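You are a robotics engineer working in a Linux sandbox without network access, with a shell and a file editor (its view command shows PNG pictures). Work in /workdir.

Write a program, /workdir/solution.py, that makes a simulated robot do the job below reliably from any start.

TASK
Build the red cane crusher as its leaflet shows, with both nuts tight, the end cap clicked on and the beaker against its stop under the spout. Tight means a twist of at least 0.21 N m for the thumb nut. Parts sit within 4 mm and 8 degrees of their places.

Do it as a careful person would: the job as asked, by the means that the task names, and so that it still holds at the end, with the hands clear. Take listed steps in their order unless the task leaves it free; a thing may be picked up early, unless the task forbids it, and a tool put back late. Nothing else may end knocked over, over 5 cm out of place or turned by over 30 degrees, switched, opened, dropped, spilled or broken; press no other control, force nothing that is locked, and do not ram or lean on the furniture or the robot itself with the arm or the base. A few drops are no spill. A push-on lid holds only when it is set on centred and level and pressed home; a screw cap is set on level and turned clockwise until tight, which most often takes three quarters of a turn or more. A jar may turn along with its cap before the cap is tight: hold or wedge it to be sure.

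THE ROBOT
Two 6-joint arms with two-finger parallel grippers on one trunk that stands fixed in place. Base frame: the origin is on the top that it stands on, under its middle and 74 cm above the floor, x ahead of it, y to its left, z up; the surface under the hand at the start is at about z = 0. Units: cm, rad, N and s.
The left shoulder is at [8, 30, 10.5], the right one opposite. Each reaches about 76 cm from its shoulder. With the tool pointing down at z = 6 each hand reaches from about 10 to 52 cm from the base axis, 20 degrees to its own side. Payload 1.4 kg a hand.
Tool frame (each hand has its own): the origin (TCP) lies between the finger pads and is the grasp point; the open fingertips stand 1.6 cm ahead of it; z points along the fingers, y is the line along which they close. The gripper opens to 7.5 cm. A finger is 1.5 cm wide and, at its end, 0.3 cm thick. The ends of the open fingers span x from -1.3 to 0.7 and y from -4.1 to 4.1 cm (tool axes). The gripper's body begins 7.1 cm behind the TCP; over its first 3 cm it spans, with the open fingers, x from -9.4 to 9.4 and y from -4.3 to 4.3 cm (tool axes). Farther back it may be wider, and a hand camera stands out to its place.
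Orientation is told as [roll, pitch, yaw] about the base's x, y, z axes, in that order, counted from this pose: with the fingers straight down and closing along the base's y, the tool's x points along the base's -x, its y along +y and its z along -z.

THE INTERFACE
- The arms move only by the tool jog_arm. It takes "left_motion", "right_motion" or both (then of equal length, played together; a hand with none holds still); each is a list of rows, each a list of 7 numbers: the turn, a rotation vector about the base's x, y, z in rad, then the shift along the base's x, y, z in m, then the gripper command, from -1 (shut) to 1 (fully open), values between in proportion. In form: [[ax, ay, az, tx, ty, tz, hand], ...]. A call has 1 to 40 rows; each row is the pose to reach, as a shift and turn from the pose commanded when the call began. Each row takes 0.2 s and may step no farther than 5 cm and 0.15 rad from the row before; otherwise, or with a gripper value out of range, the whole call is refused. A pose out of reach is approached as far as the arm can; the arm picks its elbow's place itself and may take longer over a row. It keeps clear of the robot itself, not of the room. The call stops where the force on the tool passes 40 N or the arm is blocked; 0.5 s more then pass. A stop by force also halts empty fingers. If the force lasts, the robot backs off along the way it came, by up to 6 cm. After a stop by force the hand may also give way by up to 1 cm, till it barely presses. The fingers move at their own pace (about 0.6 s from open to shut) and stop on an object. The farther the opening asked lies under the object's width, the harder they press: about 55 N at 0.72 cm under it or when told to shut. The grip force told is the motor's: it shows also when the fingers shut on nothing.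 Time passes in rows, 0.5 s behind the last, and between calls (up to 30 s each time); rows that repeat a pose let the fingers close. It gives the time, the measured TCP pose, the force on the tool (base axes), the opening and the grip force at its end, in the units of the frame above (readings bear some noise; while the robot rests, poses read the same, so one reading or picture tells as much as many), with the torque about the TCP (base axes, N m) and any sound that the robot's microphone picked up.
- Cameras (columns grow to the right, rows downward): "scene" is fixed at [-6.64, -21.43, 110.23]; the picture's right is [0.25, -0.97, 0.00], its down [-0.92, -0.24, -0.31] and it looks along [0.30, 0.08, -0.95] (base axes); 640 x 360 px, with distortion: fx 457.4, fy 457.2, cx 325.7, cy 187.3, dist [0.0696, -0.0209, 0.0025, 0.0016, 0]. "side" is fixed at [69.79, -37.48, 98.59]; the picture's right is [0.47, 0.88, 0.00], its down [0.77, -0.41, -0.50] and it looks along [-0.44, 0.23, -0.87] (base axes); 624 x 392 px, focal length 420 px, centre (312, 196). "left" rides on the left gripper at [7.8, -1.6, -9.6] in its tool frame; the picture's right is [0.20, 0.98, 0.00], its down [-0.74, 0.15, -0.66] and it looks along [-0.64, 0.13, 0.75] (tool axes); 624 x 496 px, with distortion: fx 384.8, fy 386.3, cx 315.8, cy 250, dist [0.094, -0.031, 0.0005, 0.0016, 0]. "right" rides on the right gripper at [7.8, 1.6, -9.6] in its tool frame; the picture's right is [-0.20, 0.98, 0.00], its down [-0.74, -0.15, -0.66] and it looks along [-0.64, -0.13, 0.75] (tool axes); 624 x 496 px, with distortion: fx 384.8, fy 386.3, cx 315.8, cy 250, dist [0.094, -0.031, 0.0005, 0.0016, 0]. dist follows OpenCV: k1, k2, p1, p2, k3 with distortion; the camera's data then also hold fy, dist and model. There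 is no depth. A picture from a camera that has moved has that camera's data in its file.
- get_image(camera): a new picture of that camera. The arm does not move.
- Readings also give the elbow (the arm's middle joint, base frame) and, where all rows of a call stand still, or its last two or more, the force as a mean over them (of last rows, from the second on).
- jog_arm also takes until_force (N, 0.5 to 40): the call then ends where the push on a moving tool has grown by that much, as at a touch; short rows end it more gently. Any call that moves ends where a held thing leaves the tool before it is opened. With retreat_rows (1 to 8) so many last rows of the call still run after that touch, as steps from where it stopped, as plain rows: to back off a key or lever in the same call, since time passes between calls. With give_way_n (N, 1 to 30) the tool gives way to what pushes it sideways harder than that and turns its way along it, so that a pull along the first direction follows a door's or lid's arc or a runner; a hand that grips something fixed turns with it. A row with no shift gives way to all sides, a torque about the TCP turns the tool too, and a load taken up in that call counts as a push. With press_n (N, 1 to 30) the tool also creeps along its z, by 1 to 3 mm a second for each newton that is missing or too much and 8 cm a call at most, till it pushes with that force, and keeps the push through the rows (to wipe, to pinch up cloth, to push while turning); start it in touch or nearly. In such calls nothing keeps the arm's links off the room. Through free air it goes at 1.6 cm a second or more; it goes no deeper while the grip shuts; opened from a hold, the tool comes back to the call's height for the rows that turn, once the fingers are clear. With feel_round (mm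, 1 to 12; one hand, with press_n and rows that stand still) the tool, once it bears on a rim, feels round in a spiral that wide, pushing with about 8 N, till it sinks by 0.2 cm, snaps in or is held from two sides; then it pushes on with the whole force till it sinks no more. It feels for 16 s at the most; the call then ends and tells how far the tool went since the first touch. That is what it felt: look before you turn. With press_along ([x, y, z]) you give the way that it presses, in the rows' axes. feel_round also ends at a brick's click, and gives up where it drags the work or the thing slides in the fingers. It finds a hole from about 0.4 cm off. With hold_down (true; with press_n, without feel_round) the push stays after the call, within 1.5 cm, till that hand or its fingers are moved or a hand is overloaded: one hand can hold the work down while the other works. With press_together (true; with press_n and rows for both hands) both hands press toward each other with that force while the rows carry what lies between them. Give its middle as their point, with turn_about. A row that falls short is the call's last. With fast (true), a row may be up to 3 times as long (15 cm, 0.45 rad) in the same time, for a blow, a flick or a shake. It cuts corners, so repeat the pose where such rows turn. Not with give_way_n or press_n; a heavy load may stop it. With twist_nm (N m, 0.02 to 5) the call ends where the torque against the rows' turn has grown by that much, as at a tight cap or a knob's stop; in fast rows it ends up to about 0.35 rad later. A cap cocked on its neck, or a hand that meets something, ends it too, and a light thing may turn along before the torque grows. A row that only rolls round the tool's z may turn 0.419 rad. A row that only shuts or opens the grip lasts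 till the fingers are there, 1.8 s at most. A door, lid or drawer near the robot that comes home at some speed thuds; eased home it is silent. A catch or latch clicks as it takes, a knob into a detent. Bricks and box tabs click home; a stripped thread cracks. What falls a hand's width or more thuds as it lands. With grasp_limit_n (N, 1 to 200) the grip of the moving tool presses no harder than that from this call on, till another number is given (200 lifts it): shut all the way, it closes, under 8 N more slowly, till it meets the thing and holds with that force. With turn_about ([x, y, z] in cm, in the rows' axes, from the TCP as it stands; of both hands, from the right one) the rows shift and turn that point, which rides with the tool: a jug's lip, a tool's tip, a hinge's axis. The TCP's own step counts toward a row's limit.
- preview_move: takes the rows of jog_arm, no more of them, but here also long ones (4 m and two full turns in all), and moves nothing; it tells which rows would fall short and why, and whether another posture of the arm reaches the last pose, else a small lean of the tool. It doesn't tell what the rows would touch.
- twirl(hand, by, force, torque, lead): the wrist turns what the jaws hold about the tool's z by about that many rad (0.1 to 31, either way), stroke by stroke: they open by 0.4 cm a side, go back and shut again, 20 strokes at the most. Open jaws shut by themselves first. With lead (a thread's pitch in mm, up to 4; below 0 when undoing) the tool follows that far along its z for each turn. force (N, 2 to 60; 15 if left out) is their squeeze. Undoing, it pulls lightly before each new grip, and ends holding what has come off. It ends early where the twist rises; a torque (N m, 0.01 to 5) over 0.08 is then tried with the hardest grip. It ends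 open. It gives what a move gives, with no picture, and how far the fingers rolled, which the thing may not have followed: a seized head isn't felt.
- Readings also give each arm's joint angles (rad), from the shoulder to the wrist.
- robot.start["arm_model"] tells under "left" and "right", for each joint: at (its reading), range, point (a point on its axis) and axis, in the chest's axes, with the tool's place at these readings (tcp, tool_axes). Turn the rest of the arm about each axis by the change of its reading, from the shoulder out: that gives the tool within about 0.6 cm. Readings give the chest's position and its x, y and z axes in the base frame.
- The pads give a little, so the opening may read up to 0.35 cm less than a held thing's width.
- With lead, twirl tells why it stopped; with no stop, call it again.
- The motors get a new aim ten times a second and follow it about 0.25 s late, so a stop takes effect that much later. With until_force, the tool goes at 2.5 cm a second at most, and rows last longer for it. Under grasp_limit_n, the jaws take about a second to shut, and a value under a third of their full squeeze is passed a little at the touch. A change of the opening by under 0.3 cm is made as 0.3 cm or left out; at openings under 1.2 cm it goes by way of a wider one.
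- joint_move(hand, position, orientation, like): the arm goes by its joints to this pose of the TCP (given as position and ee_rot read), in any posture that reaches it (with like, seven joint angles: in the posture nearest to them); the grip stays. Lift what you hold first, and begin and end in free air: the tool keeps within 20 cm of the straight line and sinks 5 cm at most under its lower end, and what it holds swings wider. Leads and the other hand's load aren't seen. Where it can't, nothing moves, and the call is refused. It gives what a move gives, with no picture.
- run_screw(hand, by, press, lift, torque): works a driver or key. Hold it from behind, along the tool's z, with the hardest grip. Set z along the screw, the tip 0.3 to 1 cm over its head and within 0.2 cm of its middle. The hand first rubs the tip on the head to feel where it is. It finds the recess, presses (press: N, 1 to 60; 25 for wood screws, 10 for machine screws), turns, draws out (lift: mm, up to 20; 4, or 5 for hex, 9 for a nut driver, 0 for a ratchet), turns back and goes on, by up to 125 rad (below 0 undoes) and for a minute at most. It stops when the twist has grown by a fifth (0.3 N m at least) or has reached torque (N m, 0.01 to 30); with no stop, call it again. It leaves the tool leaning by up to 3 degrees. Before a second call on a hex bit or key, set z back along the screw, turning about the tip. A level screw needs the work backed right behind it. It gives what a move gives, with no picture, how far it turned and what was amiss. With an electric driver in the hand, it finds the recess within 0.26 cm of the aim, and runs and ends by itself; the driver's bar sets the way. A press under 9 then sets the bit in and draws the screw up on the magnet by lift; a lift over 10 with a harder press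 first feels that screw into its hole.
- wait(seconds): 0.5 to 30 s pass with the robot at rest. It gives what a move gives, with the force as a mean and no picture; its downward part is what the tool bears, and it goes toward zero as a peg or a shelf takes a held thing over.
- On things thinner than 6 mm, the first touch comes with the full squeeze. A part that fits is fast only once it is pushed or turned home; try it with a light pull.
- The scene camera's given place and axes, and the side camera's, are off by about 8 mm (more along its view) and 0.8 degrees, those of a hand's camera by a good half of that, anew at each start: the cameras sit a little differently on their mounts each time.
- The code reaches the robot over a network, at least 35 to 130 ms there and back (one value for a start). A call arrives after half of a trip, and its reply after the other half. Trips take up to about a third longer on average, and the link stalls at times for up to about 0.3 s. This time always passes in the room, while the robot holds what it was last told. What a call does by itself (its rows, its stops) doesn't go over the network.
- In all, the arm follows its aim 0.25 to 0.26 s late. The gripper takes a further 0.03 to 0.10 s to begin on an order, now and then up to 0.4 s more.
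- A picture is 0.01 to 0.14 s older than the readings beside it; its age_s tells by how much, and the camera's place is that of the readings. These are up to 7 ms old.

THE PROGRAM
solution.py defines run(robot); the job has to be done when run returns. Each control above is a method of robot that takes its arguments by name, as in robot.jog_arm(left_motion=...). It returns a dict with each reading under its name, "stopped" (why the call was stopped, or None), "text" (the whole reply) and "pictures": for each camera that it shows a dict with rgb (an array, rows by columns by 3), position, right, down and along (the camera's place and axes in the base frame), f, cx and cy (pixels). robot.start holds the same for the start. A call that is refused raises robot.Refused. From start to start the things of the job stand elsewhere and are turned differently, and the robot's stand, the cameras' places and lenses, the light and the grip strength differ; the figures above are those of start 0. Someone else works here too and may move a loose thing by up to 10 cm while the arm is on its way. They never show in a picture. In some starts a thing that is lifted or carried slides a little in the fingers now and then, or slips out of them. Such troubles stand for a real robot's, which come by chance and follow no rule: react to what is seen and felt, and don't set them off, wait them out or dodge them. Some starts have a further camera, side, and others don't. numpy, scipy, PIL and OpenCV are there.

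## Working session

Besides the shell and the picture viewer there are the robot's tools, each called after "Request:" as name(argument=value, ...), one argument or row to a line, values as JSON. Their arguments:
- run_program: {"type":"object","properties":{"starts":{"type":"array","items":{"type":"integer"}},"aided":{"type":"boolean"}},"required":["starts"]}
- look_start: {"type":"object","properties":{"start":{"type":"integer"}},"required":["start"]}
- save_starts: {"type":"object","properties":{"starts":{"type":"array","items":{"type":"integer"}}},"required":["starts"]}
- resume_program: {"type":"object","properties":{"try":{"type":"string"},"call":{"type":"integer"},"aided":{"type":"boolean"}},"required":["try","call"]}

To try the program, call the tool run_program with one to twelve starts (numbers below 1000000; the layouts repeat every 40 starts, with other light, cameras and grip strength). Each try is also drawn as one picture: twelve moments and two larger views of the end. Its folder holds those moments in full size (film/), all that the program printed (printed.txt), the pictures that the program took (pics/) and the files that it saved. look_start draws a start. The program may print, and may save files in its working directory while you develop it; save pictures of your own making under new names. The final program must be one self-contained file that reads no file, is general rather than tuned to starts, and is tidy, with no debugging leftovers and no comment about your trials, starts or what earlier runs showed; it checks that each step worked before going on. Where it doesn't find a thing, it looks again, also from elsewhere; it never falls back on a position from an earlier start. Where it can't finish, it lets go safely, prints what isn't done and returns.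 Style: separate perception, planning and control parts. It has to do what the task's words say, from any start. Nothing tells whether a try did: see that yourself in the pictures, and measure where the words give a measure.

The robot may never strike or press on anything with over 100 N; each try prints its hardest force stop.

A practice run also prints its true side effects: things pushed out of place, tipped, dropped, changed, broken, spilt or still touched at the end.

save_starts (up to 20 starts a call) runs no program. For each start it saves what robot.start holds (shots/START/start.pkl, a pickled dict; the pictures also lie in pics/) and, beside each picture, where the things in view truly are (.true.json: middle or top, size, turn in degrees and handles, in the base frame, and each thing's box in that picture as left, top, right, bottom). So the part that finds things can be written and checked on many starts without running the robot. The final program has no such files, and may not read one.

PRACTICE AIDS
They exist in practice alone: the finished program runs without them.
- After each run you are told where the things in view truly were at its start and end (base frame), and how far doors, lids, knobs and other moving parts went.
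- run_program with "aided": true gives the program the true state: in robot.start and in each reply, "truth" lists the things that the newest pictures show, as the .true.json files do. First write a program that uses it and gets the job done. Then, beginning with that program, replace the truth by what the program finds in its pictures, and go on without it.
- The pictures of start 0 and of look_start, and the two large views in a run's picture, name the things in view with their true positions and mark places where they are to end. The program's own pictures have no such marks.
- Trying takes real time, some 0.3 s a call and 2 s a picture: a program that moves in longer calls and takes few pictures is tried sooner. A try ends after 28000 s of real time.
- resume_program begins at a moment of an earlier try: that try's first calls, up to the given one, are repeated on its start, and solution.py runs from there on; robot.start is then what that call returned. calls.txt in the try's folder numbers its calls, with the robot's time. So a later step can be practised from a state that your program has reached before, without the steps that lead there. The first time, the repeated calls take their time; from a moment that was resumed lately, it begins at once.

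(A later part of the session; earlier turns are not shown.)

Request:
run_program(
  starts=[120,121,122,123,124,125],
)

```text
start 120: the program ran to its end; ended at 2159 s after 1067 calls; force stops 0; side effects: none; picture: runs/048_start120/film.png
truly, at the start (base frame, cm): crusher base middle [24.2, -6.3, 9.3], turned 106.0 degrees; juice beaker middle [32.4, 13.6, 3.6], turned 36.0 degrees; brass bush middle [18.2, 31.8, 2.1], turned -159.0 degrees; brass bush middle [20.4, 13.2, 2.1], turned 0.0 degrees; brass bush middle [28.6, 20.8, 2.1], turned 161.0 degrees; brass bush middle [43.0, 29.2, 2.1], turned 139.0 degrees; brass bush middle [39.3, 41.9, 0.9], turned -7.0 degrees; brass bush middle [28.2, 29.3, 2.1], turned 69.0 degrees; long roll middle [35.3, 26.4, 8.4], turned 79.0 degrees; short roll middle [17.6, 18.6, 6.9], turned 91.0 degrees; short roll middle [47.6, 8.3, 2.1], turned -5.0 degrees; spacer sleeve middle [32.4, -43.8, 5.4], turned -97.0 degrees; spacer sleeve middle [31.7, -49.5, 5.4], turned -97.0 degrees; top plate middle [40.5, -39.5, 2.6], turned -97.0 degrees; gear middle [27.7, -28.4, 2.2], turned -97.0 degrees; gear middle [26.7, -36.8, 2.2], turned -97.0 degrees
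truly, at the end (base frame, cm): crusher base middle [24.2, -6.3, 9.3], turned 106.0 degrees; juice beaker middle [29.6, -4.8, 4.2], turned 19.0 degrees; brass bush middle [21.8, -3.8, 16.9], turned 99.0 degrees; brass bush middle [19.5, -7.8, 9.1], turned -34.0 degrees; brass bush middle [21.7, -3.8, 9.1], turned 112.0 degrees; brass bush middle [19.6, -7.7, 16.9], turned 98.0 degrees; brass bush middle [23.5, -9.7, 16.9], turned -28.0 degrees; brass bush middle [23.5, -9.7, 9.1], turned -49.0 degrees; long roll middle [19.5, -7.7, 15.6], turned 12.0 degrees; short roll middle [21.7, -3.8, 14.1], turned 60.0 degrees; short roll middle [23.5, -9.7, 14.1], turned 166.0 degrees; spacer sleeve middle [23.4, -15.1, 12.1], turned -18.0 degrees; spacer sleeve middle [18.8, 0.7, 12.1], turned -34.0 degrees; top plate middle [21.1, -7.3, 16.7], turned 106.0 degrees; gear middle [19.6, -7.6, 18.8], turned -103.0 degrees; gear middle [21.7, -3.8, 18.8], turned -61.0 degrees

start 121: the program ran to its end; ended at 2294 s after 1069 calls; force stops 0; side effects: none; picture: runs/048_start121/film.png
truly, at the start (base frame, cm): crusher base middle [24.8, -6.5, 9.3], turned 25.0 degrees; juice beaker middle [25.8, 16.0, 3.6], turned -90.0 degrees; brass bush middle [31.7, 36.9, 2.1], turned 14.0 degrees; brass bush middle [20.6, 27.5, 2.1], turned -24.0 degrees; brass bush middle [20.2, 14.1, 2.1], turned 16.0 degrees; brass bush middle [42.5, 16.6, 2.1], turned -96.0 degrees; brass bush middle [33.9, 22.4, 2.1], turned -56.0 degrees; brass bush middle [15.3, 18.0, 0.9], turned 40.0 degrees; long roll middle [42.4, 30.9, 8.4], turned -63.0 degrees; short roll middle [41.9, 37.4, 6.9], turned -4.0 degrees; short roll middle [36.5, 14.6, 6.9], turned 171.0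 degrees; spacer sleeve middle [33.5, -42.7, 5.4], turned -90.0 degrees; spacer sleeve middle [33.5, -48.5, 5.4], turned -90.0 degrees; top plate middle [41.0, -37.5, 2.6], turned -90.0 degrees; gear middle [27.0, -28.0, 2.2], turned -90.0 degrees; gear middle [27.0, -36.5, 2.2], turned -90.0 degrees
truly, at the end (base frame, cm): crusher base middle [24.8, -6.5, 9.3], turned 25.0 degrees; juice beaker middle [27.1, -11.6, 4.2], turned 10.0 degrees; brass bush middle [22.6, -2.1, 16.9], turned 15.0 degrees; brass bush middle [26.8, -3.8, 16.9], turned -10.0 degrees; brass bush middle [22.6, -2.1, 9.1], turned -65.0 degrees; brass bush middle [21.3, -6.4, 9.1], turned -119.0 degrees; brass bush middle [21.3, -6.4, 16.9], turned -167.0 degrees; brass bush middle [26.9, -3.8, 9.1], turned 138.0 degrees; long roll middle [22.6, -2.1, 15.6], turned -131.0 degrees; short roll middle [21.3, -6.4, 14.1], turned -45.0 degrees; short roll middle [26.8, -3.8, 14.1], turned 172.0 degrees; spacer sleeve middle [16.0, -7.0, 12.1], turned 39.0 degrees; spacer sleeve middle [30.8, 0.0, 12.1], turned -26.0 degrees; top plate middle [23.4, -3.6, 16.7], turned 25.0 degrees; gear middle [22.6, -2.1, 18.8], turned -91.0 degrees; gear middle [26.8, -3.7, 18.8], turned -85.0 degrees

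start 122: the program ran to its end; ended at 2392 s after 1110 calls; force stops 0; side effects: none; picture: runs/048_start122/film.png
truly, at the start (base frame, cm): crusher base middle [33.6, 21.2, 9.3], turned -92.0 degrees; juice beaker middle [32.6, 40.3, 3.6], turned -12.0 degrees; brass bush middle [24.8, 44.3, 2.1], turned 135.0 degrees; brass bush middle [48.8, 65.7, 1.2], turned -120.0 degrees; brass bush middle [29.8, 47.2, 2.1], turned -146.0 degrees; brass bush middle [27.8, 68.6, 0.9], turned -40.0 degrees; brass bush middle [28.0, 60.5, 2.1], turned 88.0 degrees; brass bush middle [17.1, 47.1, 2.1], turned -14.0 degrees; long roll middle [7.4, 44.9, 2.2], turned -87.0 degrees; short roll middle [40.4, 57.9, 6.9], turned 170.0 degrees; short roll middle [39.5, 40.9, 6.9], turned -10.0 degrees; spacer sleeve middle [33.0, -16.3, 5.4], turned -95.0 degrees; spacer sleeve middle [32.4, -22.0, 5.4], turned -95.0 degrees; top plate middle [41.0, -11.8, 2.6], turned -95.0 degrees; gear middle [17.2, -0.7, 2.0], turned 173.0 degrees; gear middle [26.3, -7.3, 2.2], turned -101.0 degrees
truly, at the end (base frame, cm): crusher base middle [33.6, 21.2, 9.3], turned -92.0 degrees; juice beaker middle [28.0, 21.3, 4.2], turned 79.0 degrees; brass bush middle [38.5, 21.0, 9.1], turned 79.0 degrees; brass bush middle [35.4, 24.2, 16.9], turned 49.0 degrees; brass bush middle [35.1, 18.0, 9.1], turned 148.0 degrees; brass bush middle [35.2, 17.9, 16.9], turned -175.0 degrees; brass bush middle [38.6, 20.9, 16.9], turned 57.0 degrees; brass bush middle [35.3, 24.2, 9.1], turned -139.0 degrees; long roll middle [38.6, 20.9, 15.6], turned 125.0 degrees; short roll middle [35.3, 24.2, 14.1], turned 94.0 degrees; short roll middle [35.1, 17.9, 14.1], turned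 -52.0 degrees; spacer sleeve middle [37.2, 29.3, 12.1], turned -39.0 degrees; spacer sleeve middle [36.5, 12.9, 12.1], turned -12.0 degrees; top plate middle [36.9, 21.0, 16.7], turned -92.0 degrees; gear middle [35.1, 17.9, 18.8], turned -51.0 degrees; gear middle [38.6, 20.9, 18.8], turned -32.0 degrees

start 123: the program ran to its end; ended at 2334 s after 1039 calls; force stops 0; side effects: none; picture: runs/048_start123/film.png
truly, at the start (base frame, cm): crusher base middle [28.2, 4.1, 9.3], turned -91.0 degrees; juice beaker middle [27.0, 30.5, 3.6], turned 79.0 degrees; brass bush middle [28.0, 46.3, 2.1], turned 34.0 degrees; brass bush middle [41.1, 32.7, 2.2], turned -24.0 degrees; brass bush middle [26.3, 22.7, 2.1], turned 54.0 degrees; brass bush middle [16.1, 43.6, 2.1], turned 161.0 degrees; brass bush middle [16.4, 27.6, 2.1], turned -100.0 degrees; brass bush middle [16.2, 37.5, 2.1], turned -53.0 degrees; long roll middle [47.5, 35.2, 2.2], turned -175.0 degrees; short roll middle [29.7, 39.3, 6.9], turned -37.0 degrees; short roll middle [35.0, 22.0, 6.9], turned -114.0 degrees; spacer sleeve middle [33.5, -32.7, 5.4], turned -90.0 degrees; spacer sleeve middle [33.5, -38.5, 5.4], turned -90.0 degrees; top plate middle [41.0, -27.5, 2.6], turned -90.0 degrees; gear middle [27.9, -33.8, 2.2], turned 95.0 degrees; gear middle [27.0, -26.5, 2.2], turned -90.0 degrees
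truly, at the end (base frame, cm): crusher base middle [28.2, 4.1, 9.3], turned -91.0 degrees; juice beaker middle [22.6, 4.3, 4.2], turned -129.0 degrees; brass bush middle [33.2, 4.0, 16.9], turned -109.0 degrees; brass bush middle [29.7, 0.9, 16.9], turned -73.0 degrees; brass bush middle [29.8, 7.1, 9.1], turned 134.0 degrees; brass bush middle [29.7, 1.0, 9.1], turned 59.0 degrees; long roll middle [33.1, 4.0, 15.6], turned -146.0 degrees; short roll middle [29.9, 7.1, 14.1], turned -34.0 degrees; short roll middle [29.7, 1.0, 14.1], turned -138.0 degrees; spacer sleeve middle [31.6, 12.3, 12.1], turned -39.0 degrees; spacer sleeve middle [31.3, -4.1, 12.1], turned 22.0 degrees; top plate middle [31.4, 4.0, 16.7], turned -91.0 degrees; gear middle [29.7, 1.0, 18.8], turned 78.0 degrees; gear middle [33.2, 4.0, 18.8], turned -70.0 degrees; gear middle [29.9, 7.1, 18.8], turned 116.0 degrees; crusher crank middle [33.1, -0.6, 22.9], turned -91.0 degrees

start 124: the program ran to its end; ended at 1913 s after 925 calls; force stops 0; side effects: none; picture: runs/048_start124/film.png
truly, at the start (base frame, cm): crusher base middle [34.9, -4.9, 9.3], turned -92.0 degrees; juice beaker middle [26.0, 20.8, 3.6], turned 108.0 degrees; brass bush middle [34.3, 18.4, 2.1], turned -146.0 degrees; brass bush middle [23.6, 35.4, 2.1], turned 155.0 degrees; brass bush middle [34.2, 34.1, 2.1], turned 68.0 degrees; brass bush middle [20.6, 28.9, 2.1], turned -154.0 degrees; brass bush middle [33.7, 25.4, 2.1], turned -55.0 degrees; brass bush middle [17.6, 35.0, 2.1], turned 108.0 degrees; long roll middle [43.8, 31.4, 8.4], turned 7.0 degrees; short roll middle [41.8, 8.9, 2.1], turned 68.0 degrees; short roll middle [18.5, 12.8, 6.9], turned 26.0 degrees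; spacer sleeve middle [32.0, -46.7, 5.4], turned -100.0 degrees; spacer sleeve middle [31.0, -52.4, 5.4], turned -100.0 degrees; top plate middle [40.3, -42.9, 2.6], turned -100.0 degrees; gear middle [30.3, -25.8, 1.9], turned 75.0 degrees; gear middle [26.7, -39.4, 2.2], turned -100.0 degrees
truly, at the end (base frame, cm): crusher base middle [34.9, -4.9, 9.3], turned -92.0 degrees; juice beaker middle [29.3, -4.7, 4.2], turned -147.0 degrees; brass bush middle [39.8, -5.1, 9.1], turned -115.0 degrees; brass bush middle [39.9, -5.1, 16.9], turned 155.0 degrees; brass bush middle [36.3, -8.1, 16.9], turned 42.0 degrees; brass bush middle [36.7, -1.8, 9.1], turned -94.0 degrees; brass bush middle [36.3, -8.1, 9.1], turned -29.0 degrees; brass bush middle [36.7, -1.8, 16.9], turned -74.0 degrees; long roll middle [39.8, -5.2, 15.6], turned -62.0 degrees; short roll middle [36.7, -1.8, 14.1], turned 137.0 degrees; short roll middle [36.3, -8.1, 14.1], turned -2.0 degrees; spacer sleeve middle [37.8, -13.2, 12.1], turned -17.0 degrees; spacer sleeve middle [38.5, 3.2, 12.1], turned -138.0 degrees; top plate middle [38.1, -5.0, 16.7], turned -92.0 degrees; gear middle [39.9, -5.2, 18.8], turned 43.0 degrees; gear middle [36.3, -8.2, 18.8], turned 21.0 degrees

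start 125: the program ran to its end; ended at 2006 s after 994 calls; force stops 1, the hardest at 40 N; side effects: none; picture: runs/048_start125/film.png
truly, at the start (base frame, cm): crusher base middle [26.8, -7.3, 9.3], turned -92.0 degrees; juice beaker middle [29.8, 17.1, 3.6], turned -14.0 degrees; brass bush middle [18.6, 35.5, 2.1], turned 77.0 degrees; brass bush middle [16.7, 13.9, 2.1], turned -11.0 degrees; brass bush middle [18.6, 21.4, 2.1], turned -138.0 degrees; brass bush middle [19.5, 29.8, 2.1], turned -173.0 degrees; brass bush middle [25.2, 24.3, 2.1], turned 45.0 degrees; brass bush middle [23.5, 12.3, 2.1], turned -177.0 degrees; long roll middle [46.4, 12.7, 2.1], turned 72.0 degrees; short roll middle [39.7, 29.4, 6.9], turned 119.0 degrees; short roll middle [31.3, 10.1, 5.7], turned -101.0 degrees; spacer sleeve middle [31.0, -42.8, 5.4], turned -89.0 degrees; spacer sleeve middle [31.1, -48.6, 5.4], turned -89.0 degrees; top plate middle [38.5, -37.5, 2.6], turned -89.0 degrees; gear middle [24.4, -28.1, 2.2], turned -89.0 degrees; gear middle [24.5, -36.6, 2.2], turned -89.0 degrees
truly, at the end (base frame, cm): crusher base middle [26.8, -7.3, 9.3], turned -92.0 degrees; juice beaker middle [21.2, -7.2, 4.2], turned -50.0 degrees; brass bush middle [28.6, -4.3, 16.9], turned -56.0 degrees; brass bush middle [28.3, -10.4, 9.1], turned -66.0 degrees; brass bush middle [28.5, -4.2, 9.1], turned 163.0 degrees; brass bush middle [28.2, -10.5, 16.9], turned 54.0 degrees; brass bush middle [31.7, -7.5, 16.9], turned 16.0 degrees; brass bush middle [31.7, -7.5, 9.1], turned 156.0 degrees; long roll middle [31.7, -7.5, 15.6], turned 71.0 degrees; short roll middle [28.6, -4.2, 14.1], turned 78.0 degrees; short roll middle [28.2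, -10.4, 14.1], turned -121.0 degrees; spacer sleeve middle [30.3, 0.9, 12.1], turned 6.0 degrees; spacer sleeve middle [29.8, -15.6, 12.1], turned -36.0 degrees; top plate middle [30.0, -7.5, 16.7], turned -92.0 degrees; gear middle [31.7, -7.5, 18.8], turned -108.0 degrees; gear middle [28.2, -10.4, 18.8], turned 24.0 degrees
```

```bash
cd /workdir; cmp solution.py bak/final_v3.py && echo same; for s in 120 121 122 123 124 125; do echo "$s: [$(cat runs/048_start$s/printed.txt)] $(ls runs/048_start$s/pics | wc -l) pics"; done; awk '{if($2>m){m=$2;l=$0}} END{print l}' tmp/mem.log; tail -2 tmp/mem.log; cat dev/endview.py; python3 dev/endview.py 048
```

```text
same
120: [] 568 pics
121: [] 618 pics
122: [] 624 pics
123: [] 570 pics
124: [] 474 pics
125: [] 520 pics
04:26:33 2337 1646 oom_kill 2 404 370 365 364 359 358 24 21 16 16 16
07:23:44 355 3629 oom_kill 2 24 15 4 3 3 3 2 1 1 0 0
07:24:14 355 3629 oom_kill 2 24 15 4 3 3 3 2 1 1 0 0
# endview.py RUN [starts] : the last two close pictures of the crusher's top in each try -> tmp/a.png
import sys,glob,json,os,cv2,numpy as np
sys.path.insert(0,'/workdir/tmp')
from mont import mont
def base(s):
    for f in glob.glob(f'/workdir/shots/{s%40}/**/*.true.json',recursive=True):
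        T=json.load(open(f));T=T if isinstance(T,list) else T.get('things',[])
        for t in T:
            if t['name']=='crusher base': return np.array(t['centre'][:2])+(np.array([3,-1.5]) if s%40==12 else 0),np.radians(t['yaw'])
ims=[]
for d in sorted(glob.glob(f'/workdir/runs/{sys.argv[1]}_start*'),key=lambda d:int(d.split('start')[-1])):
    s=int(d.split('start')[-1])
    if len(sys.argv)>2 and str(s) not in sys.argv[2:]: continue
    c,a=base(s);P=np.r_[c+3.5*np.array([-np.sin(a),np.cos(a)]),19.5];got=[]
    for f in sorted(glob.glob(d+'/pics/*.png'),key=lambda f:-int(os.path.basename(f).split('_')[0]))[:40]:
        j=json.load(open(f[:-3]+'json'));v=P-j['position'];z=v@j['along']
        if z<15 or v[2]>-4: continue
        u=np.array([v@j['right'],v@j['down']])/z*j['f']+[j['cx'],j['cy']]
        if not(110<u[0]<514 and 70<u[1]<330): continue
        up=-np.array([j['right'][2],j['down'][2]]);up=up/np.linalg.norm(up) if np.linalg.norm(up)>.3 else np.array([0,-1.])
        k=380/(25*j['f']/z);R=k*np.array([[up[1],-up[0]],up]);A=np.c_[R,[190,150]-R@u]
        im=cv2.warpAffine((255*(cv2.imread(f)/255.)**.75).astype(np.uint8),A,(380,300),flags=cv2.INTER_CUBIC)
        cv2.putText(im,'%d: %s'%(s,os.path.basename(f).split('_')[0]),(5,22),0,.7,(0,255,255),2);got.append(im)
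        if len(got)==2: break
    ims+=got+[np.zeros((300,380,3),np.uint8)]*(2-len(got))
mont(ims,4,'/workdir/tmp/a.png')
```

View /workdir/tmp/a.png

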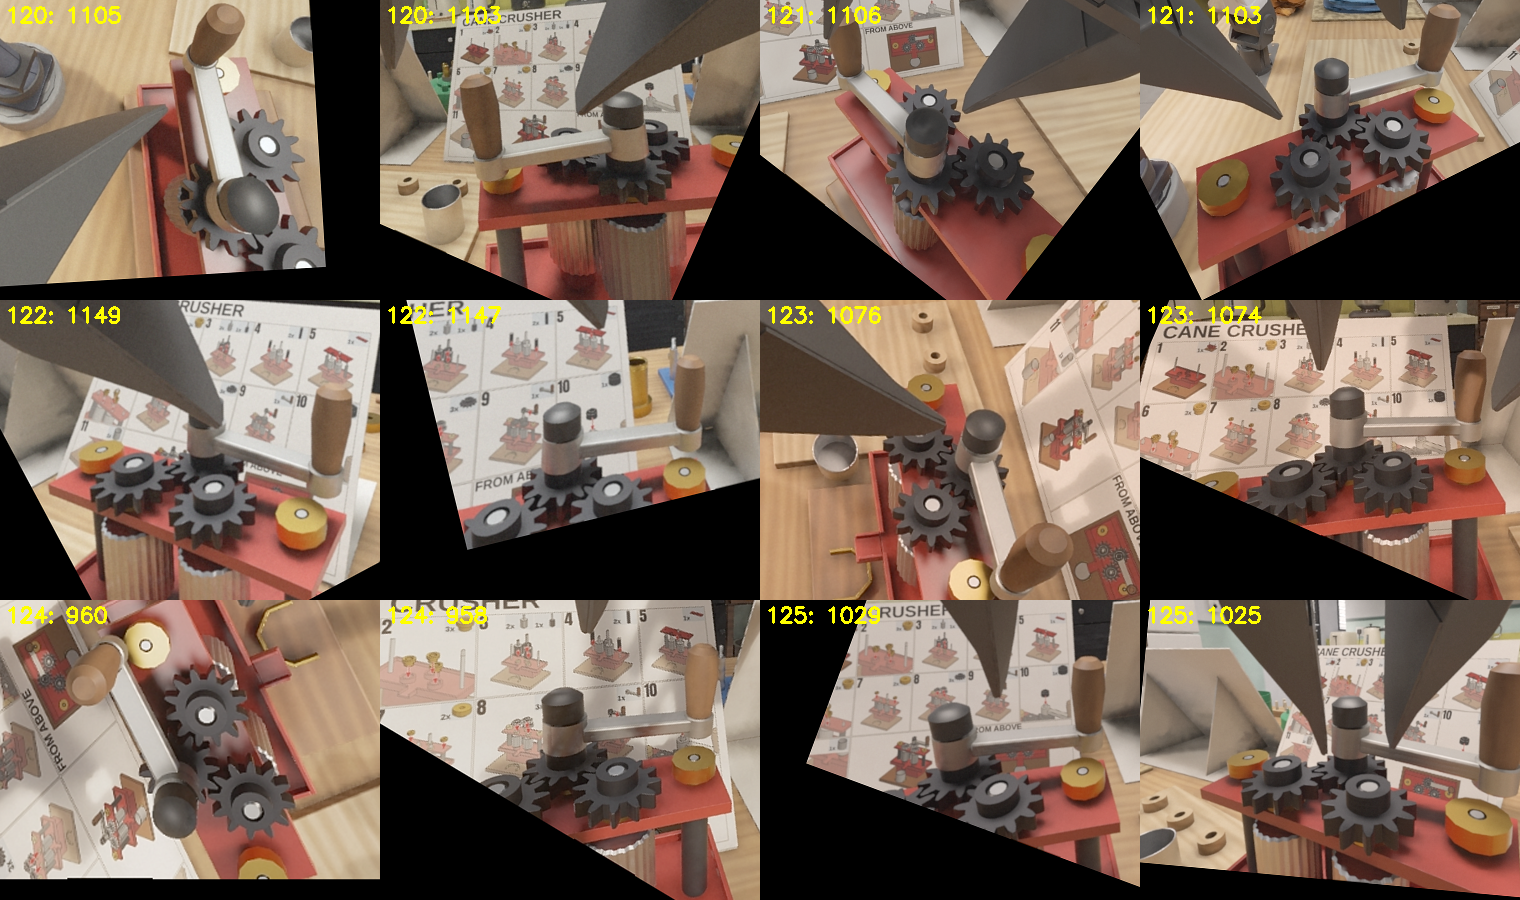

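```bash
cd /workdir; pkill -u "$(id -u)" -f '^bash -c while true; do echo .*oom_kill'; sleep 1; pgrep -af '^bash -c while true' || echo "monitor stopped"; cmp solution.py bak/final_v3.py && echo "solution.py is the version run on 120-125"
```

```text
monitor stopped
solution.py is the version run on 120-125
```

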